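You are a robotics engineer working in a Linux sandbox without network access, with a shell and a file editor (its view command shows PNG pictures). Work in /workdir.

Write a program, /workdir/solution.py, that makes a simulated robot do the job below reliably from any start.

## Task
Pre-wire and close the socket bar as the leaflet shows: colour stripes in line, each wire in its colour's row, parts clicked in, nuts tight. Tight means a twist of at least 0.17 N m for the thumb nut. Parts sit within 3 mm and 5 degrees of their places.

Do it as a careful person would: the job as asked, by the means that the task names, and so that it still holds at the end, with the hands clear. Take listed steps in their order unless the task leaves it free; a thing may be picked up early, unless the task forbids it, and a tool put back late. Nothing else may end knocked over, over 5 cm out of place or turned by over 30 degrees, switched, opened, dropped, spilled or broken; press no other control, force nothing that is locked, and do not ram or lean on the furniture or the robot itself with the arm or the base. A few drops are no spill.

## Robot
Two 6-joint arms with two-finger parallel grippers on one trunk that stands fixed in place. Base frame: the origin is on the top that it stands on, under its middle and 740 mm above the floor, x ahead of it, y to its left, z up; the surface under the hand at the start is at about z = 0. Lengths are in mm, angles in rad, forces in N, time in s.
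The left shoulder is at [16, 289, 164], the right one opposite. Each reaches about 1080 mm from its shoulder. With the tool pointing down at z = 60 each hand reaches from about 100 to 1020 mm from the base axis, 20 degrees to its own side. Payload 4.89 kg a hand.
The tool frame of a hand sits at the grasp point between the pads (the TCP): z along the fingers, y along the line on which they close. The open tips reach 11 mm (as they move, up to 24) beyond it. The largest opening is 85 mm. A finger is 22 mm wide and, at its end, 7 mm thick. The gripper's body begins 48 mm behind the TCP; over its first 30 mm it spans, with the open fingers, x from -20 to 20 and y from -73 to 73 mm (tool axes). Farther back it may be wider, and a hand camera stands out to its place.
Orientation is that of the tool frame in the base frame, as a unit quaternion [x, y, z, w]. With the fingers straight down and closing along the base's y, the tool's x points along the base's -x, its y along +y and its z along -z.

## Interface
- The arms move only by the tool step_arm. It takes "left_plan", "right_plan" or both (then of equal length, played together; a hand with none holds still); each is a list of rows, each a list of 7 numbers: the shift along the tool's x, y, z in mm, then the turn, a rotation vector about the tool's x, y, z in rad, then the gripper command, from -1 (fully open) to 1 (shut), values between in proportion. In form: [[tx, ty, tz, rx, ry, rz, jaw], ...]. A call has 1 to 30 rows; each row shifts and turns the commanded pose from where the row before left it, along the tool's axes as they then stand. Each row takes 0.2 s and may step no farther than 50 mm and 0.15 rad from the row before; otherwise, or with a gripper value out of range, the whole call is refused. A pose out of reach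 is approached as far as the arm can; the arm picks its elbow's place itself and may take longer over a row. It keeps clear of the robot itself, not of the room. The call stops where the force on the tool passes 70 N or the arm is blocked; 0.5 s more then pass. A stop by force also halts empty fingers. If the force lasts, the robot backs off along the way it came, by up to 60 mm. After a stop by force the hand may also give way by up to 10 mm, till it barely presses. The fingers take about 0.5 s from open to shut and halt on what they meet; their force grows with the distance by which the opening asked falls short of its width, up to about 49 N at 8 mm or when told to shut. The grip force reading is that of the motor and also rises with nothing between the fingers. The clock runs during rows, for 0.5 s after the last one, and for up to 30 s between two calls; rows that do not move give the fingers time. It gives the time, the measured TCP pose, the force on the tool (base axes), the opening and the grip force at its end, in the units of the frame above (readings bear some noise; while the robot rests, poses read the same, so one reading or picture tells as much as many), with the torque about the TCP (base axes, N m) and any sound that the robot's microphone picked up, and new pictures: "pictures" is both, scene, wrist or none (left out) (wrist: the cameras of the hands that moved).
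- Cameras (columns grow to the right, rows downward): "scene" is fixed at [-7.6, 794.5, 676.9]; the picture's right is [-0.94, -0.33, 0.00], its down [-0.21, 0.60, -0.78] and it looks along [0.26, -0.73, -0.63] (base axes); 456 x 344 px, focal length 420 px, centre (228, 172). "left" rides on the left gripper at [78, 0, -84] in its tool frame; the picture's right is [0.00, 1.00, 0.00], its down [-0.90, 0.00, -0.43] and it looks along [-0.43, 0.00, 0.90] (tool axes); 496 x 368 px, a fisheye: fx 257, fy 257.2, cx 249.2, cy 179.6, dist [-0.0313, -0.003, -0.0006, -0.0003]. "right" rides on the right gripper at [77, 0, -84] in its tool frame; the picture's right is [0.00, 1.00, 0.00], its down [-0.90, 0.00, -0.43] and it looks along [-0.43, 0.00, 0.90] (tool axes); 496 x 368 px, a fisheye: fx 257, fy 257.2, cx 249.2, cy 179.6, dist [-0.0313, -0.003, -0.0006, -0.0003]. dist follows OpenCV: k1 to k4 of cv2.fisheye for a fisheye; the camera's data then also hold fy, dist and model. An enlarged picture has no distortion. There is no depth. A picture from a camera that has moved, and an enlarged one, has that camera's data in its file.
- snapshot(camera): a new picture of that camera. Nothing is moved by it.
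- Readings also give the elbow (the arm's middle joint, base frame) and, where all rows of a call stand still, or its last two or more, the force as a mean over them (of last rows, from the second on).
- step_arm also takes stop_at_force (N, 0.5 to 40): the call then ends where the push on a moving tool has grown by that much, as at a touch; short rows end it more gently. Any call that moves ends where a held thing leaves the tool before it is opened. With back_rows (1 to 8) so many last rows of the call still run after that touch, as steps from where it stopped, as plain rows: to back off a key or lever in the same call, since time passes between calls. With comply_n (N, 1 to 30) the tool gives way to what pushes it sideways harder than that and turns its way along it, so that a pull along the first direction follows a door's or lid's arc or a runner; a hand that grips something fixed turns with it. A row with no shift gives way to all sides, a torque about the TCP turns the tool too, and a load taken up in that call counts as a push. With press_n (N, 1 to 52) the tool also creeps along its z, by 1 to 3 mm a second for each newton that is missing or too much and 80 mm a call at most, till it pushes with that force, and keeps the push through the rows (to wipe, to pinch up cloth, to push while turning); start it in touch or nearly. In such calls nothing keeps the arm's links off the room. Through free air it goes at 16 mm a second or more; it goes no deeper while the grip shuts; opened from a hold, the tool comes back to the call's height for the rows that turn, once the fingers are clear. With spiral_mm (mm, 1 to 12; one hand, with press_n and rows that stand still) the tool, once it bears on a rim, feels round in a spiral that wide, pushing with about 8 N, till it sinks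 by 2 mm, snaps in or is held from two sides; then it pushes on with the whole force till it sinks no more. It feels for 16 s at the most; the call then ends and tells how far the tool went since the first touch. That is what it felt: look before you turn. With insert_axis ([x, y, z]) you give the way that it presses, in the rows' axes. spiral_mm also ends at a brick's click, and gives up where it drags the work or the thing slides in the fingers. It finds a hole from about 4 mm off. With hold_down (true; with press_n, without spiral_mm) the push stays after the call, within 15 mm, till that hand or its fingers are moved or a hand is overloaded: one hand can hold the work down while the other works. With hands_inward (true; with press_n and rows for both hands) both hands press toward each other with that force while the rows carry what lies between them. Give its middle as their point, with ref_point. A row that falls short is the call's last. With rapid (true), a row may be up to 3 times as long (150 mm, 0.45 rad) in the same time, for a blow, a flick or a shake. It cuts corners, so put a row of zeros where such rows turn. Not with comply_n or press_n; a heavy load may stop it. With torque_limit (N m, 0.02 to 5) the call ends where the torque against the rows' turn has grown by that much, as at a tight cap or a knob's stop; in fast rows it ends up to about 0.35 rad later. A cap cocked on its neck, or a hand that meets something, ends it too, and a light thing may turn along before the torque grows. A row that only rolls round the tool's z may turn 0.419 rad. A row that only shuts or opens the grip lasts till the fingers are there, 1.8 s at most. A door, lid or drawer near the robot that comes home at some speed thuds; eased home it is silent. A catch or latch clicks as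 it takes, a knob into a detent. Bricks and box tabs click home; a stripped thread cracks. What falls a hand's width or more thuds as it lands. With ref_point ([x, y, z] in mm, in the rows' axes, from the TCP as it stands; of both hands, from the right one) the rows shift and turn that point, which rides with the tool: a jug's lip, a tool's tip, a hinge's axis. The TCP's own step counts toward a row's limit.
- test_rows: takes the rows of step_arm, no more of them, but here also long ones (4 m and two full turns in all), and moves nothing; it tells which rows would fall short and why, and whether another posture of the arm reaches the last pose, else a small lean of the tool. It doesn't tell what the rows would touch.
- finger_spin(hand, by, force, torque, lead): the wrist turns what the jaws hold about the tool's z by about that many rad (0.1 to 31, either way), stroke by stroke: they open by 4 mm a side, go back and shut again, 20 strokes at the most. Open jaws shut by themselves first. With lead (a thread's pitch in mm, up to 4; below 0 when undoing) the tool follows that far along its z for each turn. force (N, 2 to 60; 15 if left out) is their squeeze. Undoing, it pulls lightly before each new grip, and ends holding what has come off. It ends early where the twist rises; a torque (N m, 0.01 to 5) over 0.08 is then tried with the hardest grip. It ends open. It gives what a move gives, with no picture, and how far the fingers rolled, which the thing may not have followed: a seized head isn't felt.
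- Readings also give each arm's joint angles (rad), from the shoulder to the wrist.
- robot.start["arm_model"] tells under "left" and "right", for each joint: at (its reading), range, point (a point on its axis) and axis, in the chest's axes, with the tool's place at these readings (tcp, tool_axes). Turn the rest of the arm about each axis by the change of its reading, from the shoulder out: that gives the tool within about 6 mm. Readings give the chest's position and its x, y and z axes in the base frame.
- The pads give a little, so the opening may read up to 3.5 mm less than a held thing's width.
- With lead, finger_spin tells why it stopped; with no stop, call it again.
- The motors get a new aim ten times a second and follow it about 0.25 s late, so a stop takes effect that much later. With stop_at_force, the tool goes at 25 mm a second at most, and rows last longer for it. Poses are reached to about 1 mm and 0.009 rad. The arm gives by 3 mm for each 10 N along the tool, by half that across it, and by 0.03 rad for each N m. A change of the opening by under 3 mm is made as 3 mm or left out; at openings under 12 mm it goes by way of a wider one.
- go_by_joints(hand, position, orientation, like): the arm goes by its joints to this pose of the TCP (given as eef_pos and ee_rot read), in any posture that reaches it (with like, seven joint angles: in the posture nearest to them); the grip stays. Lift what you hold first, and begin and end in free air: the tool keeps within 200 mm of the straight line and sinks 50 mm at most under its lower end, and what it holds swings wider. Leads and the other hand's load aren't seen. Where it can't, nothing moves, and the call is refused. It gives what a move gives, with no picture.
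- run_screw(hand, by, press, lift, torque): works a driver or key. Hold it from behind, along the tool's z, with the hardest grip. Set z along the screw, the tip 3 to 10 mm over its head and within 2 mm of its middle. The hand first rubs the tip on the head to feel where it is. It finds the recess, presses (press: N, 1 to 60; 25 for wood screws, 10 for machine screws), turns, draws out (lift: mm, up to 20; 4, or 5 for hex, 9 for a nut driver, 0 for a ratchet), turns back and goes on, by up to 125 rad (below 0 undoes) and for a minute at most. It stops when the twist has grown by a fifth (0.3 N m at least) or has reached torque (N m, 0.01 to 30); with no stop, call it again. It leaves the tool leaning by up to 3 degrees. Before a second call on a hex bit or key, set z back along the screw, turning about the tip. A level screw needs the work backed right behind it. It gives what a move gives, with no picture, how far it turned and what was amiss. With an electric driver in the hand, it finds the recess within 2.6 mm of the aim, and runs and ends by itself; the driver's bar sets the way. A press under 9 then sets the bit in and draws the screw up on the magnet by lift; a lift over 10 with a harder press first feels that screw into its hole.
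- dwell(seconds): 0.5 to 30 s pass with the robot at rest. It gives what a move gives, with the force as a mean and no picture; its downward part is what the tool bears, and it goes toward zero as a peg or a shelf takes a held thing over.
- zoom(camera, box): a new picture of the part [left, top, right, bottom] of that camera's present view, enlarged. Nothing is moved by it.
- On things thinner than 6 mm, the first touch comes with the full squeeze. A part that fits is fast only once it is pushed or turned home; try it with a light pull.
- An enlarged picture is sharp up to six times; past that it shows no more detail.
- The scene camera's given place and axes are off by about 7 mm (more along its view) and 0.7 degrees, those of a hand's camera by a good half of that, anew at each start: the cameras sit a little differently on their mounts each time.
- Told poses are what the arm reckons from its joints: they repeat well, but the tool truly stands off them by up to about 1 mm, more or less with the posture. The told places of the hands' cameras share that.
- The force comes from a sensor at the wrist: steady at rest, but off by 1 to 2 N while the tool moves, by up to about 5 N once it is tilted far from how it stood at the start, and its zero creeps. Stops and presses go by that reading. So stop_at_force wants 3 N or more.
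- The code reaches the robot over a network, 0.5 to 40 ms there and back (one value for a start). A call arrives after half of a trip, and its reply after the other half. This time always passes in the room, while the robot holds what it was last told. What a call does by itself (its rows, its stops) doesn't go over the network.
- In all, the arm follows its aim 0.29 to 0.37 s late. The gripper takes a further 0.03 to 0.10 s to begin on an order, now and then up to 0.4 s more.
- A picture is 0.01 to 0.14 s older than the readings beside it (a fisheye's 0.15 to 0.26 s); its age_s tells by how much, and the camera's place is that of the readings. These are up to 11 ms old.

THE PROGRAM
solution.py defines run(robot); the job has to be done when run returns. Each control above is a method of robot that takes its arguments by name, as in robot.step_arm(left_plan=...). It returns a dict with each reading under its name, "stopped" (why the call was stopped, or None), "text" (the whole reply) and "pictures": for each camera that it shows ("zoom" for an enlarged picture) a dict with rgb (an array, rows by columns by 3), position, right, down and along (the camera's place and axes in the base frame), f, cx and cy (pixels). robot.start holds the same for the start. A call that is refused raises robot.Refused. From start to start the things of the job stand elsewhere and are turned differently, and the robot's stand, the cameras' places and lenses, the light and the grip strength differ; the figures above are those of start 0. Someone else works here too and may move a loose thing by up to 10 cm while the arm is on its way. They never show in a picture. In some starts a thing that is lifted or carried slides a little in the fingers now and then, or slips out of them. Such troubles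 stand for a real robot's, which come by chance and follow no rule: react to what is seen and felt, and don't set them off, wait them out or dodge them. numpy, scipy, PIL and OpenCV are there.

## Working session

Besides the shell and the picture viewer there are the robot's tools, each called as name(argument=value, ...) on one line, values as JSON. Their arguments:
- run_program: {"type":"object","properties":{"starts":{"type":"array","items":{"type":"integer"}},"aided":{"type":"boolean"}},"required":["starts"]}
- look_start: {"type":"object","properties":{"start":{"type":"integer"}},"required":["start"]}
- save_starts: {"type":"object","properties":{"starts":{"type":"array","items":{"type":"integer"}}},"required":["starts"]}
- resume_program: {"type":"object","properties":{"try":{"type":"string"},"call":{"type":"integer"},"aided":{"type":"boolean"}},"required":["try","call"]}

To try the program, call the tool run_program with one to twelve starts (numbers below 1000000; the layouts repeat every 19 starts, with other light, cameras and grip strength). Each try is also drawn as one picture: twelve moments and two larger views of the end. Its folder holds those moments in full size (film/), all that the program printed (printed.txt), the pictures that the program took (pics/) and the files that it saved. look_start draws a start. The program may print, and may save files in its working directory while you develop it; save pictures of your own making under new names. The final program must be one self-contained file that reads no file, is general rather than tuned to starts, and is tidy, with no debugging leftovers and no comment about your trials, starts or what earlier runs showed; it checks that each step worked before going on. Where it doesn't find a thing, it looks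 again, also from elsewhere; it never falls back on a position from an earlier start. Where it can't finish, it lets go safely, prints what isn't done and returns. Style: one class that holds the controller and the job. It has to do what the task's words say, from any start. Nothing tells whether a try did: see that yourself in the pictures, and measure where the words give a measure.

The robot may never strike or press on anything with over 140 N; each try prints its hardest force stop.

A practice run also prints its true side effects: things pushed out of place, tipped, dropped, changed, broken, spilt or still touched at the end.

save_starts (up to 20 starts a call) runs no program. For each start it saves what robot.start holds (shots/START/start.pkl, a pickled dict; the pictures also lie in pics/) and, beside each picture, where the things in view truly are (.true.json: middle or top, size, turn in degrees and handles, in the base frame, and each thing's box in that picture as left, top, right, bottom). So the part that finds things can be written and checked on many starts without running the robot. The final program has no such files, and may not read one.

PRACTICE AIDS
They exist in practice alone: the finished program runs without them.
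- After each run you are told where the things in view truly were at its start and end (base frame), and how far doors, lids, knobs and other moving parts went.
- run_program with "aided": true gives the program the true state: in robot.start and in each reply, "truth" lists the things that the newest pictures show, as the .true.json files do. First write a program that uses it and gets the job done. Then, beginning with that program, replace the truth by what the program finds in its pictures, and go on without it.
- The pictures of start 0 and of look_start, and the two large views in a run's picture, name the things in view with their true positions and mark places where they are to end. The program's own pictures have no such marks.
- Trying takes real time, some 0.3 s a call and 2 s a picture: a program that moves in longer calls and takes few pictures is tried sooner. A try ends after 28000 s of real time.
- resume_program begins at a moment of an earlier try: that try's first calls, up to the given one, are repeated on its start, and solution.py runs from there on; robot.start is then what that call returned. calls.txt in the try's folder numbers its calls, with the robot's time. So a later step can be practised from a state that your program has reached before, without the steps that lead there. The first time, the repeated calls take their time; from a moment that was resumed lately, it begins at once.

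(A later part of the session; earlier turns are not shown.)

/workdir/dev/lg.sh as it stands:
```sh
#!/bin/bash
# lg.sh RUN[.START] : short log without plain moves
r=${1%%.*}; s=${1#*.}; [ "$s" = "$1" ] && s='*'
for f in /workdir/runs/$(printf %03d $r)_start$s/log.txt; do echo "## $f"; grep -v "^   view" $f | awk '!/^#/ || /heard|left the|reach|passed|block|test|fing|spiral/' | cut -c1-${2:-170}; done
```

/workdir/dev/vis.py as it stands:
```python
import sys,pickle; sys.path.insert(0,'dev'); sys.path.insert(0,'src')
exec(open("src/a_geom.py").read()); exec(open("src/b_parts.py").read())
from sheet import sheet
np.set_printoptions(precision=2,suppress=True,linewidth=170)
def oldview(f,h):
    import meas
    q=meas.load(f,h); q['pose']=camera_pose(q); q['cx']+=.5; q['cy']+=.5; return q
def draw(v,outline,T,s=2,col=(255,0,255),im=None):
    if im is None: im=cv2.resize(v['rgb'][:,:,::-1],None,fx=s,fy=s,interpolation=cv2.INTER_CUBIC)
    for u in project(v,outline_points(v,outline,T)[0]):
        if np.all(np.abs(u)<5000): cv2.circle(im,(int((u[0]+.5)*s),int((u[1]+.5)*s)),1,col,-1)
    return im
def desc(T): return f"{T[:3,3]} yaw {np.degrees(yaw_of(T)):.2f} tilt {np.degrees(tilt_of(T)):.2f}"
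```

run_program(starts=[7,8,9,10,11,12,13,14,15,16,17,18])

```text
start 7: the program ran to its end; ended at 173 s after 184 calls; force stops 0; side effects: none; picture: runs/035_start7/film.png
truly, at the start (base frame, mm): back cover middle [440.0, -10.0, 28.0], turned -89.0 degrees; switch module middle [231.0, 238.0, 21.0], turned -121.0 degrees; socket module middle [234.0, 163.0, 21.0], turned 39.0 degrees; socket module middle [167.0, 372.0, 13.0], turned -167.0 degrees; socket module middle [334.0, 303.0, 21.0], turned 141.0 degrees; green link wire middle [280.0, -232.0, 24.0], turned -90.0 degrees; green link wire middle [280.0, -286.0, 24.0], turned -90.0 degrees; green link wire middle [280.0, -340.0, 24.0], turned -90.0 degrees; blue link wire middle [325.0, -232.0, 24.0], turned -90.0 degrees; blue link wire middle [325.0, -286.0, 24.0], turned -90.0 degrees; blue link wire middle [325.0, -340.0, 24.0], turned -90.0 degrees; red link wire middle [235.0, -232.0, 24.0], turned -90.0 degrees; red link wire middle [235.0, -286.0, 24.0], turned -90.0 degrees; red link wire middle [235.0, -340.0, 24.0], turned -90.0 degrees; red tail wire middle [233.0, -380.0, 45.0], turned -90.0 degrees; green tail wire middle [278.0, -380.0, 45.0], turned -90.0 degrees
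truly, at the end (base frame, mm): back cover middle [440.0, -10.0, 28.0], turned -89.0 degrees; switch module middle [300.0, 42.0, 22.0], turned -90.0 degrees; socket module middle [234.0, 163.0, 21.0], turned 39.0 degrees; socket module middle [167.0, 372.0, 13.0], turned -167.0 degrees; socket module middle [334.0, 303.0, 21.0], turned 141.0 degrees; green link wire middle [279.0, -232.0, 24.0], turned -90.0 degrees; green link wire middle [279.0, -286.0, 24.0], turned -90.0 degrees; green link wire middle [279.0, -340.0, 24.0], turned -90.0 degrees; blue link wire middle [324.0, -232.0, 24.0], turned -90.0 degrees; blue link wire middle [324.0, -286.0, 24.0], turned -90.0 degrees; blue link wire middle [324.0, -340.0, 24.0], turned -90.0 degrees; red link wire middle [234.0, -232.0, 24.0], turned -90.0 degrees; red link wire middle [234.0, -286.0, 24.0], turned -90.0 degrees; red link wire middle [234.0, -340.0, 24.0], turned -90.0 degrees; blue tail wire middle [323.0, -380.0, 45.0], turned -90.0 degrees; cable bush middle [373.0, 119.0, 15.0], turned -147.0 degrees
Stopped: the socket module can't be gripped where it lies. Not fitted: socket module, socket module, socket module, green link, red link, blue link, green link, green link, red link, red link, blue link, blue link, green tail, red tail, blue tail, back cover, cable bush, thumb nut, thumb nut

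start 8: the program ran to its end; ended at 324 s after 160 calls; force stops 0; side effects: none; picture: runs/035_start8/film.png
truly, at the start (base frame, mm): back cover middle [377.0, -3.0, 28.0], turned -88.0 degrees; switch module middle [188.0, 287.0, 21.0], turned -105.0 degrees; socket module middle [169.0, 180.0, 21.0], turned -136.0 degrees; socket module middle [304.0, 363.0, 21.0], turned 90.0 degrees; socket module middle [224.0, 388.0, 21.0], turned 160.0 degrees; blue link wire middle [275.0, -182.0, 24.0], turned -90.0 degrees; blue link wire middle [275.0, -236.0, 24.0], turned -90.0 degrees; blue link wire middle [275.0, -290.0, 24.0], turned -90.0 degrees; blue tail wire middle [273.0, -330.0, 45.0], turned -90.0 degrees; cable bush middle [360.0, 225.0, 15.0], turned 75.0 degrees; thumb nut middle [313.0, -84.0, 16.0], turned -118.0 degrees; thumb nut middle [408.0, -208.0, 16.0], turned -140.0 degrees; socket bar leaflet middle [561.0, 7.0, 133.0], turned -90.0 degrees; socket bar board middle [295.0, 20.0, 9.0], turned -90.0 degrees
truly, at the end (base frame, mm): back cover middle [377.0, -3.0, 28.0], turned -88.0 degrees; switch module middle [249.0, 92.0, 22.0], turned -90.0 degrees; socket module middle [230.0, 295.0, 21.0], turned -90.0 degrees; socket module middle [249.0, -4.0, 22.0], turned -90.0 degrees; socket module middle [249.0, 44.0, 22.0], turned -90.0 degrees; green link wire middle [229.0, -182.0, 24.0], turned -90.0 degrees; green link wire middle [229.0, -236.0, 24.0], turned -90.0 degrees; green link wire middle [229.0, -290.0, 24.0], turned -90.0 degrees; blue link wire middle [274.0, -182.0, 24.0], turned -90.0 degrees; blue link wire middle [274.0, -236.0, 24.0], turned -90.0 degrees; red link wire middle [184.0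, -182.0, 24.0], turned -90.0 degrees; red link wire middle [184.0, -236.0, 24.0], turned -90.0 degrees; red link wire middle [184.0, -290.0, 24.0], turned -90.0 degrees; cable bush middle [360.0, 225.0, 15.0], turned 75.0 degrees; thumb nut middle [313.0, -84.0, 16.0], turned -118.0 degrees; thumb nut middle [408.0, -208.0, 16.0], turned -140.0 degrees
Stopped: the socket module does not go in. Not fitted: socket module, green link, red link, blue link, green link, green link, red link, red link, blue link, blue link, green tail, red tail, blue tail, back cover, cable bush, thumb nut, thumb nut

start 9: the program ran to its end; ended at 179 s after 144 calls; force stops 0; side effects: none; picture: runs/035_start9/film.png
truly, at the start (base frame, mm): back cover middle [425.0, 113.0, 28.0], turned 86.0 degrees; switch module middle [309.0, 372.0, 21.0], turned 124.0 degrees; socket module middle [217.0, 262.0, 21.0], turned 48.0 degrees; socket module middle [343.0, 461.0, 19.0], turned -99.0 degrees; socket module middle [217.0, 434.0, 21.0], turned 98.0 degrees; green link wire middle [280.0, -132.0, 24.0], turned -90.0 degrees; green link wire middle [280.0, -186.0, 24.0], turned -90.0 degrees; green link wire middle [280.0, -240.0, 24.0], turned -90.0 degrees; blue link wire middle [325.0, -132.0, 24.0], turned -90.0 degrees; blue link wire middle [325.0, -186.0, 24.0], turned -90.0 degrees; blue link wire middle [325.0, -240.0, 24.0], turned -90.0 degrees; red link wire middle [235.0, -132.0, 24.0], turned -90.0 degrees; red link wire middle [235.0, -186.0, 24.0], turned -90.0 degrees; red link wire middle [235.0, -240.0, 24.0], turned -90.0 degrees; red tail wire middle [233.0, -280.0, 45.0], turned -90.0 degrees; green tail wire middle [278.0, -280.0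, 45.0], turned -90.0 degrees
truly, at the end (base frame, mm): back cover middle [425.0, 113.0, 28.0], turned 86.0 degrees; switch module middle [300.0, 142.0, 22.0], turned -90.0 degrees; socket module middle [217.0, 262.0, 21.0], turned 48.0 degrees; socket module middle [343.0, 461.0, 19.0], turned -99.0 degrees; socket module middle [217.0, 434.0, 21.0], turned 98.0 degrees; green link wire middle [279.0, -132.0, 24.0], turned -90.0 degrees; green link wire middle [279.0, -186.0, 24.0], turned -90.0 degrees; green link wire middle [279.0, -240.0, 24.0], turned -90.0 degrees; blue link wire middle [324.0, -132.0, 24.0], turned -90.0 degrees; blue link wire middle [324.0, -186.0, 24.0], turned -90.0 degrees; blue link wire middle [324.0, -240.0, 24.0], turned -90.0 degrees; red link wire middle [234.0, -132.0, 24.0], turned -90.0 degrees; red link wire middle [234.0, -186.0, 24.0], turned -90.0 degrees; red link wire middle [234.0, -240.0, 24.0], turned -90.0 degrees; red tail wire middle [233.0, -280.0, 45.0], turned -90.0 degrees; green tail wire middle [278.0, -280.0, 45.0], turned -90.0 degrees
Stopped: the socket module can't be gripped where it lies. Not fitted: socket module, socket module, socket module, green link, red link, blue link, green link, green link, red link, red link, blue link, blue link, green tail, red tail, blue tail, back cover, cable bush, thumb nut, thumb nut

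start 10: the program ran to its end; ended at 231 s after 98 calls; force stops 0; side effects: none; picture: runs/035_start10/film.png
truly, at the start (base frame, mm): back cover middle [425.0, 206.0, 28.0], turned -91.0 degrees; switch module middle [207.0, 235.0, 21.0], turned -13.0 degrees; socket module middle [210.0, 34.0, 21.0], turned 128.0 degrees; socket module middle [289.0, 459.0, 19.0], turned 88.0 degrees; socket module middle [327.0, 298.0, 21.0], turned -162.0 degrees; green link wire middle [280.0, -132.0, 24.0], turned -90.0 degrees; green link wire middle [280.0, -186.0, 24.0], turned -90.0 degrees; green link wire middle [280.0, -240.0, 24.0], turned -90.0 degrees; blue link wire middle [325.0, -132.0, 24.0], turned -90.0 degrees; blue link wire middle [325.0, -186.0, 24.0], turned -90.0 degrees; blue link wire middle [325.0, -240.0, 24.0], turned -90.0 degrees; red link wire middle [235.0, -132.0, 24.0], turned -90.0 degrees; red link wire middle [235.0, -186.0, 24.0], turned -90.0 degrees; red link wire middle [235.0, -240.0, 24.0], turned -90.0 degrees; red tail wire middle [233.0, -280.0, 45.0], turned -90.0 degrees; green tail wire middle [278.0, -280.0, 45.0], turned -90.0 degrees
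truly, at the end (base frame, mm): back cover middle [425.0, 206.0, 28.0], turned -91.0 degrees; switch module middle [152.0, 241.0, 23.0], turned -1.0 degrees; socket module middle [210.0, 34.0, 21.0], turned 128.0 degrees; socket module middle [289.0, 459.0, 19.0], turned 88.0 degrees; socket module middle [327.0, 298.0, 21.0], turned -162.0 degrees; green link wire middle [280.0, -132.0, 24.0], turned -90.0 degrees; green link wire middle [280.0, -186.0, 24.0], turned -90.0 degrees; green link wire middle [280.0, -240.0, 24.0], turned -90.0 degrees; blue link wire middle [325.0, -132.0, 24.0], turned -90.0 degrees; blue link wire middle [325.0, -186.0, 24.0], turned -90.0 degrees; blue link wire middle [325.0, -240.0, 24.0], turned -90.0 degrees; red link wire middle [235.0, -132.0, 24.0], turned -90.0 degrees; red link wire middle [235.0, -186.0, 24.0], turned -90.0 degrees; red link wire middle [235.0, -240.0, 24.0], turned -90.0 degrees; red tail wire middle [233.0, -280.0, 45.0], turned -90.0 degrees; green tail wire middle [278.0, -280.0, 45.0], turned -90.0 degrees
Trying again: the switch module slipped out of the fingers.
Stopped: no switch module is in sight. Not fitted: switch module, socket module, socket module, socket module, green link, red link, blue link, green link, green link, red link, red link, blue link, blue link, green tail, red tail, blue tail, back cover, cable bush, thumb nut, thumb nut

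start 11: the program ran to its end; ended at 1144 s after 508 calls; force stops 0; side effects: none; picture: runs/035_start11/film.png
truly, at the start (base frame, mm): back cover middle [440.0, 140.0, 28.0], turned -89.0 degrees; switch module middle [265.0, 477.0, 21.0], turned -113.0 degrees; socket module middle [219.0, 365.0, 21.0], turned 113.0 degrees; socket module middle [340.0, 469.0, 21.0], turned 85.0 degrees; socket module middle [335.0, 355.0, 21.0], turned -86.0 degrees; green link wire middle [280.0, -82.0, 24.0], turned -90.0 degrees; green link wire middle [280.0, -136.0, 24.0], turned -90.0 degrees; green link wire middle [280.0, -190.0, 24.0], turned -90.0 degrees; blue link wire middle [325.0, -82.0, 24.0], turned -90.0 degrees; blue link wire middle [325.0, -136.0, 24.0], turned -90.0 degrees; blue link wire middle [325.0, -190.0, 24.0], turned -90.0 degrees; red link wire middle [235.0, -82.0, 24.0], turned -90.0 degrees; red link wire middle [235.0, -136.0, 24.0], turned -90.0 degrees; red link wire middle [235.0, -190.0, 24.0], turned -90.0 degrees; red tail wire middle [233.0, -230.0, 45.0], turned -90.0 degrees; green tail wire middle [278.0, -230.0, 45.0], turned -90.0 degrees
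truly, at the end (base frame, mm): back cover middle [300.0, 121.0, 41.0], turned -90.0 degrees; switch module middle [300.0, 193.0, 22.0], turned -90.0 degrees; socket module middle [300.0, 97.0, 22.0], turned -90.0 degrees; socket module middle [300.0, 145.0, 22.0], turned -89.0 degrees; socket module middle [301.0, 49.0, 22.0], turned -89.0 degrees; green link wire middle [300.0, 73.0, 41.0], turned -89.0 degrees; green link wire middle [300.0, 121.0, 41.0], turned -89.0 degrees; green link wire middle [300.0, 169.0, 41.0], turned -90.0 degrees; blue link wire middle [315.0, 121.0, 41.0], turned -89.0 degrees; blue link wire middle [315.0, 169.0, 41.0], turned -90.0 degrees; blue link wire middle [315.0, 73.0, 41.0], turned -89.0 degrees; red link wire middle [285.0, 73.0, 41.0], turned -90.0 degrees; red link wire middle [285.0, 169.0, 41.0], turned -90.0 degrees; red link wire middle [285.0, 121.0, 41.0], turned -90.0 degrees; blue tail wire middle [315.0, 205.0, 63.0], turned -90.0 degrees; cable bush middle [300.0, 205.0, 65.0], turned -90.0 degrees
Trying again: the thumb nut is not where it was.
The socket bar is assembled.

start 12: the program ran to its end; ended at 258 s after 121 calls; force stops 0; side effects: none; picture: runs/035_start12/film.png
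truly, at the start (base frame, mm): back cover middle [440.0, 40.0, 28.0], turned -89.0 degrees; switch module middle [233.0, 371.0, 21.0], turned -2.0 degrees; socket module middle [224.0, 215.0, 21.0], turned -35.0 degrees; socket module middle [298.0, 453.0, 13.0], turned 121.0 degrees; socket module middle [325.0, 303.0, 21.0], turned -37.0 degrees; green link wire middle [280.0, -182.0, 24.0], turned -90.0 degrees; green link wire middle [280.0, -236.0, 24.0], turned -90.0 degrees; green link wire middle [280.0, -290.0, 24.0], turned -90.0 degrees; blue link wire middle [325.0, -182.0, 24.0], turned -90.0 degrees; blue link wire middle [325.0, -236.0, 24.0], turned -90.0 degrees; blue link wire middle [325.0, -290.0, 24.0], turned -90.0 degrees; red link wire middle [235.0, -182.0, 24.0], turned -90.0 degrees; red link wire middle [235.0, -236.0, 24.0], turned -90.0 degrees; red link wire middle [235.0, -290.0, 24.0], turned -90.0 degrees; red tail wire middle [233.0, -330.0, 45.0], turned -90.0 degrees; green tail wire middle [278.0, -330.0, 45.0], turned -90.0 degrees
truly, at the end (base frame, mm): back cover middle [440.0, 39.0, 28.0], turned -89.0 degrees; switch module middle [442.0, 390.0, 23.0], turned -90.0 degrees; socket module middle [224.0, 214.0, 21.0], turned -35.0 degrees; socket module middle [442.0, 342.0, 31.0], turned -90.0 degrees; socket module middle [325.0, 302.0, 21.0], turned -37.0 degrees; green link wire middle [279.0, -183.0, 24.0], turned -90.0 degrees; green link wire middle [279.0, -237.0, 24.0], turned -90.0 degrees; green link wire middle [279.0, -291.0, 24.0], turned -90.0 degrees; blue link wire middle [324.0, -183.0, 24.0], turned -90.0 degrees; blue link wire middle [324.0, -237.0, 24.0], turned -90.0 degrees; blue link wire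 middle [324.0, -291.0, 24.0], turned -90.0 degrees; red link wire middle [234.0, -183.0, 24.0], turned -90.0 degrees; red link wire middle [234.0, -237.0, 24.0], turned -90.0 degrees; red link wire middle [234.0, -291.0, 24.0], turned -90.0 degrees; blue tail wire middle [322.0, -331.0, 45.0], turned -90.0 degrees; cable bush middle [440.0, 235.0, 15.0], turned -90.0 degrees
Stopped: the socket module does not go in. Not fitted: socket module, socket module, socket module, green link, red link, blue link, green link, green link, red link, red link, blue link, blue link, green tail, red tail, blue tail, back cover, cable bush, thumb nut, thumb nut

start 13: the program ran to its end; ended at 1119 s after 474 calls; force stops 0; side effects: none; picture: runs/035_start13/film.png
truly, at the start (base frame, mm): back cover middle [413.0, 89.0, 28.0], turned 76.0 degrees; switch module middle [250.0, 440.0, 21.0], turned -88.0 degrees; socket module middle [210.0, 240.0, 21.0], turned 49.0 degrees; socket module middle [259.0, 512.0, 19.0], turned 52.0 degrees; socket module middle [352.0, 555.0, 13.0], turned 106.0 degrees; green link wire middle [280.0, -82.0, 24.0], turned -90.0 degrees; green link wire middle [280.0, -136.0, 24.0], turned -90.0 degrees; green link wire middle [280.0, -190.0, 24.0], turned -90.0 degrees; blue link wire middle [325.0, -82.0, 24.0], turned -90.0 degrees; blue link wire middle [325.0, -136.0, 24.0], turned -90.0 degrees; blue link wire middle [325.0, -190.0, 24.0], turned -90.0 degrees; red link wire middle [235.0, -82.0, 24.0], turned -90.0 degrees; red link wire middle [235.0, -136.0, 24.0], turned -90.0 degrees; red link wire middle [235.0, -190.0, 24.0], turned -90.0 degrees; red tail wire middle [233.0, -230.0, 45.0], turned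 -90.0 degrees; green tail wire middle [278.0, -230.0, 45.0], turned -90.0 degrees
truly, at the end (base frame, mm): back cover middle [301.0, 120.0, 41.0], turned -90.0 degrees; switch module middle [300.0, 191.0, 22.0], turned -89.0 degrees; socket module middle [301.0, 47.0, 22.0], turned -89.0 degrees; socket module middle [301.0, 95.0, 22.0], turned -89.0 degrees; socket module middle [300.0, 143.0, 22.0], turned -90.0 degrees; green link wire middle [301.0, 71.0, 41.0], turned -89.0 degrees; green link wire middle [300.0, 119.0, 41.0], turned -90.0 degrees; green link wire middle [300.0, 167.0, 41.0], turned -90.0 degrees; blue link wire middle [315.0, 119.0, 41.0], turned -90.0 degrees; blue link wire middle [315.0, 167.0, 41.0], turned -90.0 degrees; blue link wire middle [316.0, 71.0, 41.0], turned -90.0 degrees; red link wire middle [286.0, 71.0, 41.0], turned -90.0 degrees; red link wire middle [285.0, 167.0, 41.0], turned -90.0 degrees; red link wire middle [285.0, 119.0, 41.0], turned -90.0 degrees; red tail wire middle [285.0, 203.0, 63.0], turned -90.0 degrees; green tail wire middle [300.0, 203.0, 62.0], turned -44.0 degrees
The socket bar is assembled.

start 14: the program ran to its end; ended at 1099 s after 465 calls; force stops 0; side effects: none; picture: runs/035_start14/film.png
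truly, at the start (base frame, mm): back cover middle [440.0, 90.0, 28.0], turned -89.0 degrees; switch module middle [284.0, 378.0, 21.0], turned 23.0 degrees; socket module middle [211.0, 395.0, 21.0], turned 16.0 degrees; socket module middle [357.0, 409.0, 21.0], turned -13.0 degrees; socket module middle [330.0, 265.0, 21.0], turned -111.0 degrees; green link wire middle [280.0, -132.0, 24.0], turned -90.0 degrees; green link wire middle [280.0, -186.0, 24.0], turned -90.0 degrees; green link wire middle [280.0, -240.0, 24.0], turned -90.0 degrees; blue link wire middle [325.0, -132.0, 24.0], turned -90.0 degrees; blue link wire middle [325.0, -186.0, 24.0], turned -90.0 degrees; blue link wire middle [325.0, -240.0, 24.0], turned -90.0 degrees; red link wire middle [235.0, -132.0, 24.0], turned -90.0 degrees; red link wire middle [235.0, -186.0, 24.0], turned -90.0 degrees; red link wire middle [235.0, -240.0, 24.0], turned -90.0 degrees; red tail wire middle [233.0, -280.0, 45.0], turned -90.0 degrees; green tail wire middle [278.0, -280.0, 45.0], turned -90.0 degrees
truly, at the end (base frame, mm): back cover middle [300.0, 70.0, 41.0], turned -90.0 degrees; switch module middle [300.0, 142.0, 22.0], turned -90.0 degrees; socket module middle [300.0, 94.0, 22.0], turned -90.0 degrees; socket module middle [300.0, -2.0, 22.0], turned -90.0 degrees; green link wire middle [300.0, 22.0, 41.0], turned -90.0 degrees; green link wire middle [300.0, 70.0, 41.0], turned -89.0 degrees; green link wire middle [300.0, 118.0, 41.0], turned -90.0 degrees; blue link wire middle [315.0, 70.0, 41.0], turned -90.0 degrees; blue link wire middle [315.0, 118.0, 41.0], turned -90.0 degrees; blue link wire middle [315.0, 22.0, 41.0], turned -90.0 degrees; cable bush middle [300.0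, 154.0, 65.0], turned 90.0 degrees; thumb nut middle [299.0, 192.0, 69.0], turned -88.0 degrees; thumb nut middle [300.0, -52.0, 69.0], turned -106.0 degrees; socket bar frame middle [300.0, 70.0, 41.0], turned -90.0 degrees; socket bar board middle [345.0, 70.0, 9.0], turned -90.0 degrees
The socket bar is assembled.

start 15: the program ran to its end; ended at 1176 s after 501 calls; force stops 0; side effects: none; picture: runs/035_start15/film.png
truly, at the start (base frame, mm): back cover middle [440.0, -10.0, 28.0], turned -89.0 degrees; switch module middle [301.0, 209.0, 21.0], turned 165.0 degrees; socket module middle [234.0, 154.0, 21.0], turned 78.0 degrees; socket module middle [221.0, 364.0, 19.0], turned 137.0 degrees; socket module middle [322.0, 400.0, 13.0], turned 131.0 degrees; green link wire middle [280.0, -232.0, 24.0], turned -90.0 degrees; green link wire middle [280.0, -286.0, 24.0], turned -90.0 degrees; green link wire middle [280.0, -340.0, 24.0], turned -90.0 degrees; blue link wire middle [325.0, -232.0, 24.0], turned -90.0 degrees; blue link wire middle [325.0, -286.0, 24.0], turned -90.0 degrees; blue link wire middle [325.0, -340.0, 24.0], turned -90.0 degrees; red link wire middle [235.0, -232.0, 24.0], turned -90.0 degrees; red link wire middle [235.0, -286.0, 24.0], turned -90.0 degrees; red link wire middle [235.0, -340.0, 24.0], turned -90.0 degrees; red tail wire middle [233.0, -380.0, 45.0], turned -90.0 degrees; green tail wire middle [278.0, -380.0, 45.0], turned -90.0 degrees
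truly, at the end (base frame, mm): back cover middle [301.0, -29.0, 41.0], turned -90.0 degrees; switch module middle [300.0, 43.0, 22.0], turned -90.0 degrees; socket module middle [301.0, -101.0, 22.0], turned -89.0 degrees; socket module middle [300.0, -53.0, 22.0], turned -90.0 degrees; socket module middle [300.0, -5.0, 22.0], turned -90.0 degrees; green link wire middle [300.0, -77.0, 41.0], turned -90.0 degrees; green link wire middle [300.0, -29.0, 41.0], turned -90.0 degrees; green link wire middle [300.0, 19.0, 41.0], turned -90.0 degrees; blue link wire middle [315.0, -29.0, 41.0], turned -90.0 degrees; blue link wire middle [315.0, 19.0, 41.0], turned -90.0 degrees; blue link wire middle [315.0, -77.0, 41.0], turned -89.0 degrees; red link wire middle [285.0, -78.0, 41.0], turned -90.0 degrees; red link wire middle [285.0, 18.0, 41.0], turned -90.0 degrees; red link wire middle [285.0, -30.0, 41.0], turned -89.0 degrees; red tail wire middle [288.0, 56.0, 62.0], turned 1.0 degrees; green tail wire middle [300.0, 55.0, 63.0], turned -91.0 degrees
Trying again: the thumb nut is not where it was.
Trying again: the thumb nut is not where it was.
The socket bar is assembled.

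start 16: the program ran to its end; ended at 535 s after 287 calls; force stops 0; side effects: none; picture: runs/035_start16/film.png
truly, at the start (base frame, mm): back cover middle [440.0, -10.0, 28.0], turned -89.0 degrees; switch module middle [216.0, 267.0, 21.0], turned -24.0 degrees; socket module middle [202.0, 133.0, 21.0], turned -83.0 degrees; socket module middle [343.0, 203.0, 21.0], turned -34.0 degrees; socket module middle [276.0, 378.0, 16.0], turned 22.0 degrees; green link wire middle [280.0, -232.0, 24.0], turned -90.0 degrees; green link wire middle [280.0, -286.0, 24.0], turned -90.0 degrees; green link wire middle [280.0, -340.0, 24.0], turned -90.0 degrees; blue link wire middle [325.0, -232.0, 24.0], turned -90.0 degrees; blue link wire middle [325.0, -286.0, 24.0], turned -90.0 degrees; blue link wire middle [325.0, -340.0, 24.0], turned -90.0 degrees; red link wire middle [235.0, -232.0, 24.0], turned -90.0 degrees; red link wire middle [235.0, -286.0, 24.0], turned -90.0 degrees; red link wire middle [235.0, -340.0, 24.0], turned -90.0 degrees; red tail wire middle [233.0, -380.0, 45.0], turned -90.0 degrees; green tail wire middle [278.0, -380.0, 45.0], turned -90.0 degrees
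truly, at the end (base frame, mm): back cover middle [440.0, -10.0, 28.0], turned -89.0 degrees; switch module middle [299.0, 43.0, 22.0], turned -90.0 degrees; socket module middle [299.0, -101.0, 22.0], turned -90.0 degrees; socket module middle [299.0, -53.0, 22.0], turned -90.0 degrees; socket module middle [299.0, -5.0, 22.0], turned -89.0 degrees; green link wire middle [299.0, -29.0, 41.0], turned -90.0 degrees; green link wire middle [321.0, -22.0, 47.0], turned -3.0 degrees; green link wire middle [299.0, 19.0, 41.0], turned -90.0 degrees; blue link wire middle [324.0, -232.0, 24.0], turned -90.0 degrees; blue link wire middle [324.0, -286.0, 24.0], turned -90.0 degrees; blue link wire middle [314.0, -77.0, 41.0], turned -90.0 degrees; red link wire middle [234.0, -232.0, 24.0], turned -90.0 degrees; red link wire middle [234.0, -286.0, 24.0], turned -90.0 degrees; red link wire middle [284.0, -29.0, 41.0], turned -90.0 degrees; red tail wire middle [233.0, -380.0, 45.0], turned -90.0 degrees; green tail wire middle [278.0, -380.0, 45.0], turned -90.0 degrees
Trying again: the switch module slipped out of the fingers.
Trying again: the green link slipped out of the fingers.
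Stopped: no green link is in sight. Not fitted: green link, red link, red link, blue link, blue link, green tail, red tail, blue tail, back cover, cable bush, thumb nut, thumb nut

start 17: the program ran to its end; ended at 1096 s after 512 calls; force stops 0; side effects: none; picture: runs/035_start17/film.png
truly, at the start (base frame, mm): back cover middle [440.0, 90.0, 28.0], turned -89.0 degrees; switch module middle [208.0, 401.0, 21.0], turned -127.0 degrees; socket module middle [251.0, 325.0, 21.0], turned 19.0 degrees; socket module middle [321.0, 402.0, 21.0], turned 78.0 degrees; socket module middle [340.0, 319.0, 21.0], turned -113.0 degrees; green link wire middle [280.0, -132.0, 24.0], turned -90.0 degrees; green link wire middle [280.0, -186.0, 24.0], turned -90.0 degrees; green link wire middle [280.0, -240.0, 24.0], turned -90.0 degrees; blue link wire middle [325.0, -132.0, 24.0], turned -90.0 degrees; blue link wire middle [325.0, -186.0, 24.0], turned -90.0 degrees; blue link wire middle [325.0, -240.0, 24.0], turned -90.0 degrees; red link wire middle [235.0, -132.0, 24.0], turned -90.0 degrees; red link wire middle [235.0, -186.0, 24.0], turned -90.0 degrees; red link wire middle [235.0, -240.0, 24.0], turned -90.0 degrees; red tail wire middle [233.0, -280.0, 45.0], turned -90.0 degrees; green tail wire middle [278.0, -280.0, 45.0], turned -90.0 degrees
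truly, at the end (base frame, mm): back cover middle [299.0, 71.0, 41.0], turned -90.0 degrees; switch module middle [300.0, 142.0, 22.0], turned -90.0 degrees; socket module middle [300.0, 46.0, 22.0], turned -90.0 degrees; socket module middle [300.0, 94.0, 22.0], turned -89.0 degrees; socket module middle [300.0, -2.0, 22.0], turned -90.0 degrees; green link wire middle [300.0, 22.0, 41.0], turned -89.0 degrees; green link wire middle [300.0, 70.0, 41.0], turned -89.0 degrees; green link wire middle [300.0, 118.0, 41.0], turned -90.0 degrees; blue link wire middle [315.0, 70.0, 41.0], turned -90.0 degrees; blue link wire middle [315.0, 118.0, 41.0], turned -90.0 degrees; blue link wire middle [315.0, 22.0, 41.0], turned -90.0 degrees; red link wire middle [285.0, 22.0, 41.0], turned -90.0 degrees; red link wire middle [285.0, 118.0, 41.0], turned -90.0 degrees; red link wire middle [285.0, 70.0, 41.0], turned -90.0 degrees; red tail wire middle [285.0, 154.0, 63.0], turned -46.0 degrees; green tail wire middle [300.0, 154.0, 63.0], turned -45.0 degrees
The socket bar is assembled.

start 18: the program ran to its end; ended at 1049 s after 600 calls; force stops 0; side effects: none; picture: runs/035_start18/film.png
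truly, at the start (base frame, mm): back cover middle [376.0, -19.0, 28.0], turned -90.0 degrees; switch module middle [205.0, 284.0, 21.0], turned -60.0 degrees; socket module middle [218.0, 139.0, 21.0], turned 177.0 degrees; socket module middle [335.0, 290.0, 21.0], turned -89.0 degrees; socket module middle [252.0, 394.0, 13.0], turned -85.0 degrees; green link wire middle [280.0, -232.0, 24.0], turned -90.0 degrees; green link wire middle [280.0, -286.0, 24.0], turned -90.0 degrees; green link wire middle [280.0, -340.0, 24.0], turned -90.0 degrees; blue link wire middle [325.0, -232.0, 24.0], turned -90.0 degrees; blue link wire middle [325.0, -286.0, 24.0], turned -90.0 degrees; blue link wire middle [325.0, -340.0, 24.0], turned -90.0 degrees; red link wire middle [235.0, -232.0, 24.0], turned -90.0 degrees; red link wire middle [235.0, -286.0, 24.0], turned -90.0 degrees; red link wire middle [235.0, -340.0, 24.0], turned -90.0 degrees; red tail wire middle [233.0, -380.0, 45.0], turned -90.0 degrees; green tail wire middle [278.0, -380.0, 45.0], turned -90.0 degrees
truly, at the end (base frame, mm): back cover middle [301.0, -30.0, 41.0], turned -90.0 degrees; switch module middle [301.0, 43.0, 22.0], turned -91.0 degrees; socket module middle [300.0, -101.0, 22.0], turned -90.0 degrees; socket module middle [300.0, -53.0, 22.0], turned -90.0 degrees; socket module middle [301.0, -5.0, 22.0], turned -90.0 degrees; green link wire middle [300.0, -77.0, 41.0], turned -92.0 degrees; green link wire middle [301.0, -29.0, 41.0], turned -91.0 degrees; green link wire middle [301.0, 19.0, 41.0], turned -91.0 degrees; blue link wire middle [316.0, -29.0, 41.0], turned -90.0 degrees; blue link wire middle [316.0, 19.0, 41.0], turned -90.0 degrees; blue link wire middle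 [315.0, -77.0, 41.0], turned -91.0 degrees; red link wire middle [285.0, -77.0, 41.0], turned -90.0 degrees; red link wire middle [286.0, 19.0, 41.0], turned -90.0 degrees; red link wire middle [286.0, -29.0, 41.0], turned -90.0 degrees; red tail wire middle [289.0, 55.0, 62.0], turned 0.0 degrees; green tail wire middle [301.0, 55.0, 63.0], turned -87.0 degrees
Trying again: the red link is not where it was.
Trying again: the blue link is not where it was.
Trying again: the blue link is not where it was.
Trying again: the blue link is not where it was.
Trying again: the blue link is not where it was.
Trying again: the blue link is not where it was.
Trying again: the red link is not where it was.
Trying again: the red link is not where it was.
Trying again: the red link is not where it was.
Trying again: the red link is not where it was.
Trying again: the red link is not where it was.
Trying again: the cable bush is not where it was.
Trying again: the thumb nut is not where it was.
Trying again: the thumb nut is not where it was.
Trying again: the thumb nut is not where it was.
Trying again: the thumb nut is not where it was.
Trying again: the thumb nut is not where it was.
Stopped: the thumb nut can't be gripped where it lies. Not fitted: thumb nut, thumb nut
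```

```bash
cd /workdir
python3 dev/an.py 35 130 9
```

```text
## 7 layout 7
  survey {'gl': 3, 'gt': 1, 'rl': 3, 'rt': 1, 'bl': 3, 'bt': 1, 'bc': 1, 'sm': 4, 'tn': 3}
  1/181 STOPPED the socket module can't be gripped where it lies
## 8 layout 8
  3/126 held [0.18 0.04 0.2 ] r[-0.01 0. ] yaw 0.05 0.45
  3/129 spiral [-0.09 -1.07 9.87]
  3/132 bar [-1.78 0.47 0. ] r[0. 0.] yaw -0.02 0.41
  3/133 held [ 0.14 -0.12 0.17] r[-0.01 0.01] yaw 0.03 0.4
  3/134 entry [ 1.62 -1.2 ]
  3/136 spiral [-1.69 -7.17 11.77]
  ... 12
  3/150 spiral [-2.27 -6.3 11.56]
  3/151 STOPPED the socket module does not go in
  3/154 held [-0. -0.06 0.06] r[-0. 0.] yaw -0.00 0.38
## 9 layout 9
  1/72 #72 166s step r [310.7, 457.4, 141.9] y8.9 t17.4 F[-0.1, -1.0, 0.7] o54.1 g0.0 right hand out of reach, approached as far as the a
  1/73 locate socket module [343.81 466.44 31. ] r[-2.33 15.27] yaw 81.03 0.94 d 7.37
  1/74 #74 168s step r [298.4, 413.7, 318.6] y9.0 t17.6 F[0.1, -0.4, 0.5] o84.9 g0.0 right hand out of reach, approached as far as the ar
  1/75 #75 171s step l [31.3, 164.9, 349.1] y-65.0 t0.4 F[0.0, -0.4, -0.1] o85.1 g0.1 left hand out of reach, approached as far as the ar
  1/141 STOPPED the socket module can't be gripped where it lies
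  1/144 #144 179s step l [31.6, 164.4, 350.5] y-65.1 t0.1 F[0.5, 0.2, 0.1] o85.1 g0.0 left hand out of reach, approached as far as the arm
## 10 layout 10
  0/62 #62 146s step r [222.6, 219.9, 140.3] y154.3 t0.3 F[-0.2, 0.7, 0.6] o0.0 g32.3 stopped in row 5 (right hand): the held thing left 
  0/62 RETRY the switch module slipped out of the fingers
  0/95 STOPPED no switch module is in sight
## 11 layout 11
  6/194 spiral [-0.13 -0.23 -0.11]
  14/355 spiral [-2.68 -0.12 0.89]
  15/376 spiral [-0.12 0.72 1.01]
  18/449 plan thumb nut left stops 1 cost 2.25 w 24.8 lean 0.0 0.0 
  18/452 locate thumb nut [171.69 777.85 15.52] r[0. 0.] yaw -94.66 0.02 d 1.37
  18/454 RETRY the thumb nut is not where it was
## 12 layout 12
  1/86 held [-0.2 0.24 -0.13] r[0. 0.02] yaw 0.03 0.42
  1/89 spiral [-0.97 -1.75 9.09]
  1/93 held [0.46 0.16 0.39] r[ 0. -0.02] yaw 0.04 0.47
  1/96 spiral [-0.77 -3.02 9.19]
  1/100 held [0.46 0.2 0.37] r[ 0. -0.02] yaw 0.08 0.51
  1/103 spiral [-0.47 -2.19 9.09]
  ... 12
  1/114 held [-0.08 0.22 -0.04] r[0. 0.] yaw 0.04 0.46
  1/120 #120 257s step r [441.8, 341.7, 262.0] y90.2 t0.3 F[0.4, 0.2, 0.0] o84.8 g0.1 right hand out of reach, approached as far as the ar
  1/121 #121 258s step r [443.1, 342.0, 261.8] y89.7 t0.1 F[-0.3, 0.7, 0.7] o84.8 g0.1 right hand out of reach, approached as far as the a
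## 13 layout 13
  2/98 locate socket module [259.08 514.19 31.74] r[ 7.91 -10.41] yaw -127.68 0.92 d 7.78
  7/214 spiral [ 0.12 -0.09 -0.86]
  17/418 released 0.44 clicked False
## 14 layout 14
  0/64 held [ 0.09 -0.26 0.09] r[-0. 0.] yaw -0.06 0.53
  1/87 spiral [ 1.48 -3.33 4.03]
  2/105 held [ 0.19 -0.1 0.16] r[ 0.01 -0.01] yaw -0.08 0.51
  2/108 spiral [-1.46 -1.04 6.45]
  3/126 held [-0.24 -0.11 -0.19] r[0. 0.01] yaw -0.07 0.49
  14/347 held [ 0.06 -0.4 0.02] r[0.1 0.01] yaw 0.05 0.46
  17/406 held [-0.34 -0.41 -0.1 ] r[0.01 0.02] yaw 0.08 0.52
  17/408 #408 689s step l [302.3, 153.8, 95.1] y-0.2 t0.3 F[0.8, -1.3, 1.7] o18.9 g41.8 {'stop_at_force': 11} stopped in row 16 (left hand)
## 15 layout 15
  2/95 locate socket module [221.11 367.19 31.08] r[-8.46 -7.72] yaw -42.74 0.97 d 7.17
  4/142 locate green link [ 281.02 -339.58 8.2 ] r[-2.78 -0.05] yaw 89.84 0.73 d 0.47
  16/395 check [1.03 0.1 2.97] r[ 6.29 -0.01] yaw 0.11 0.82
  17/410 #410 684s step l [301.0, 55.4, 92.0] y0.2 t0.5 F[0.7, 0.1, 4.7] o18.8 g46.7 {'stop_at_force': 11} heard: pop
  18/418 locate thumb nut [ 509.96 -343.5 12.64] r[136.67 3.35] yaw -176.61 0.7 d 6.6
  18/418 plan thumb nut left stops 1 cost 13.99 w 24.8 lean 0.19 0.0 
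  ... 17
  18/447 RETRY the thumb nut is not where it was
  19/488 entry [1.02 0.04]
  19/490 spiral [0.5 0.05 6.57]
## 16 layout 16
  0/61 #61 146s step r [215.8, 266.3, 60.7] y156.0 t0.2 F[0.0, 0.3, -1.2] o22.1 g3.6 stopped in row 2 (right hand): the held thing left t
  0/61 RETRY the switch module slipped out of the fingers
  7/232 RETRY the green link slipped out of the fingers
  7/250 spiral [ 0.35 0.56 -0.49]
  8/284 STOPPED no green link is in sight
## 17 layout 17
  -/19 cal left 7 [-1.98 1.29 2.14 0.37 0.25 -0.07] 0.23 [299.6 69.32 21.33] r[0. 0.] yaw 89.97
  0/64 plan switch module right stops 1 cost 2.1 w 45 lean 0.0 0.0 
  0/82 plan switch module right stops 1 cost 2.07 w 45 lean 0.0 0.0 
  11/333 entry [-1.39 -0.22]
  16/440 check [1.27 1.04 3.12] r[ 5.08 -0.03] yaw 0.09 0.91
  17/455 #455 696s step l [298.8, 154.1, 91.2] y-0.1 t0.4 F[-0.6, 0.4, 0.5] o18.8 g44.0 {'stop_at_force': 11} heard: pop
  18/464 locate thumb nut [ 371.8 -271.69 25.28] r[0. 0.] yaw -90.69 0.92 d 5.76
## 18 layout 18
  5/160 locate red link [ 234.68 -339.37 8.74] r[-2.47 -0.01] yaw 89.98 0.61 d 0.78
  5/164 RETRY the red link is not where it was
  5/172 locate red link [ 234.61 -339.41 9.58] r[-2.37 -0.02] yaw 89.96 0.69 d 0.88
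  6/191 locate blue link [ 324.41 -339.12 8.49] r[-3.27 -0.01] yaw 89.98 0.63 d 0.65
  6/195 RETRY the blue link is not where it was
  6/203 locate blue link [ 324.83 -339.48 8.74] r[-3.41 0.03] yaw 90.23 0.6 d 0.97
  ... 49
  18/596 STOPPED the thumb nut can't be gripped where it lies
  18/599 #599 1048s step l [505.5, -271.5, 329.9] y-63.2 t0.8 F[-0.9, 0.3, -0.9] o85.3 g0.1 left hand out of reach, approached as far as th
  18/600 #600 1049s step l [509.1, -270.4, 328.4] y-62.3 t0.8 F[-1.2, -0.6, 0.0] o85.3 g0.1 left hand out of reach, approached as far as th
```

```bash
cd /workdir && dev/lg.sh 35.12 150 | head -44; python3 dev/sv.py 35.12 4 0.42 5-9 39-41 62-63 84-86
```

```text
## /workdir/runs/035_start12/log.txt
   cal left 7 [-2.08  0.05  2.66 -0.27  0.82 -0.5 ] 0.11 [299.91  19.63  20.84] r[0. 0.] yaw 90.01
   cal right 7 [-1.5   2.35 -1.59 -0.26 -0.17  0.22] 0.08 [299.68  19.33  20.89] r[0. 0.] yaw 89.86
   wire green link [-309.57   18.93  -13.17] r[-0.12  0.01] yaw -0.03 0.94
   wire green link [-201.53   18.57  -12.9 ] r[-1.3  0. ] yaw -0.01 0.94
   wire green link [-255.5    18.59  -12.86] r[-1.31 -0.  ] yaw 0.04 0.9
   wire green tail [-351.57   18.69  -12.65] r[-3.42  2.18] yaw -0.08 0.99
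   wire red link [-309.76   63.88  -13.  ] r[-0.61  0.01] yaw -0.05 0.94
   wire red link [-201.66   63.85  -12.95] r[-0.69 -0.  ] yaw 0.00 0.95
   wire red link [-255.72   63.94  -12.96] r[-0.43 -0.  ] yaw -0.02 0.93
   wire red tail [-351.73   63.9   -12.59] r[-2.89  2.4 ] yaw -0.04 0.86
   wire blue link [-309.37  -26.37  -12.86] r[-1.17  0.01] yaw 0.11 0.95
   wire blue link [-255.36  -26.36  -12.85] r[-1.2 -0. ] yaw 0.01 0.98
   wire blue link [-201.39  -26.29  -12.86] r[-1.16 -0.01] yaw -0.01 0.95
   wire blue tail [-351.96  -26.53  -12.63] r[-3.7   3.21] yaw -0.09 1.0
   noted back cover [439.39  39.26  49.  ] r[0. 0.] yaw 90.90 0.93
   noted socket module [324.49 303.01  32.39] r[0. 0.] yaw 143.27 1.0
   noted switch module [231.97 371.69  32.39] r[0. 0.] yaw 177.99 1.0
   noted socket module [297.98 454.08  24.39] r[0. 0.] yaw -59.20 1.0
   noted socket module [222.63 215.01  32.39] r[0. 0.] yaw 144.80 1.0
   noted cable bush [439.   234.61  21.39] r[0. 0.] yaw -90.41 1.0
   noted thumb nut [ 475.68 -282.52   23.39] r[0. 0.] yaw -139.17 1.0
   noted thumb nut [ 363.38 -198.01   23.39] r[0. 0.] yaw -135.15 1.0
   SAVED at call 50
   ===== 0 switch module
   plan switch module right stops 0 cost 1.32 w 45 lean 0.0 0.0 [-0.    0.   10.12] [72.   0.  14.4] r[0. 0.] yaw 0.00
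   locate switch module [232.77 370.78  35.11] r[0. 0.] yaw 177.94 0.99 d 2.98
   plan switch module right stops 0 cost 1.32 w 45 lean 0.0 0.0 [-0.    0.   10.12] [72.   0.  14.4] r[0. 0.] yaw 0.00
   locate switch module [232.86 370.69  35.  ] r[0. 0.] yaw 177.95 0.99 d 0.17
   bar [ 2.46  0.51 -0.01] r[0. 0.] yaw -0.01 0.88
   held [0.08 0.08 0.35] r[0. 0.] yaw -0.03 0.94
   entry [-0.11 -0.02]
   lowered 8.08 off [ 0.41 -1.04]
#68 159s step r [300.0, 93.2, 46.1] y90.0 t0.2 F[-1.4, -8.8, 21.7] o45.2 g36.5   heard: snap
   released 0.68 clicked True
   check [-0.67 -0.24 -0.14] r[0. 0.] yaw 0.10 0.97
   SAVED at call 72
   ===== 1 socket module
   plan socket module right stops 0 cost 1.98 w 45 lean 0.0 0.0 [-0.    0.   10.12] [24.   0.  14.4] r[0. 0.] yaw 0.00
   locate socket module [298.57 453.27  26.5 ] r[0. 0.] yaw -59.13 1.0 d 2.34
   plan socket module right stops 0 cost 1.97 w 45 lean 0.0 0.0 [-0.    0.   10.12] [24.   0.  14.4] r[0. 0.] yaw 0.00
   locate socket module [298.22 453.19  27.16] r[0. 0.] yaw -59.15 1.0 d 0.75
   bar [-0.93  0.15 -0.01] r[0. 0.] yaw -0.01 0.77
   held [-0.2   0.24 -0.13] r[0.   0.02] yaw 0.03 0.42
```

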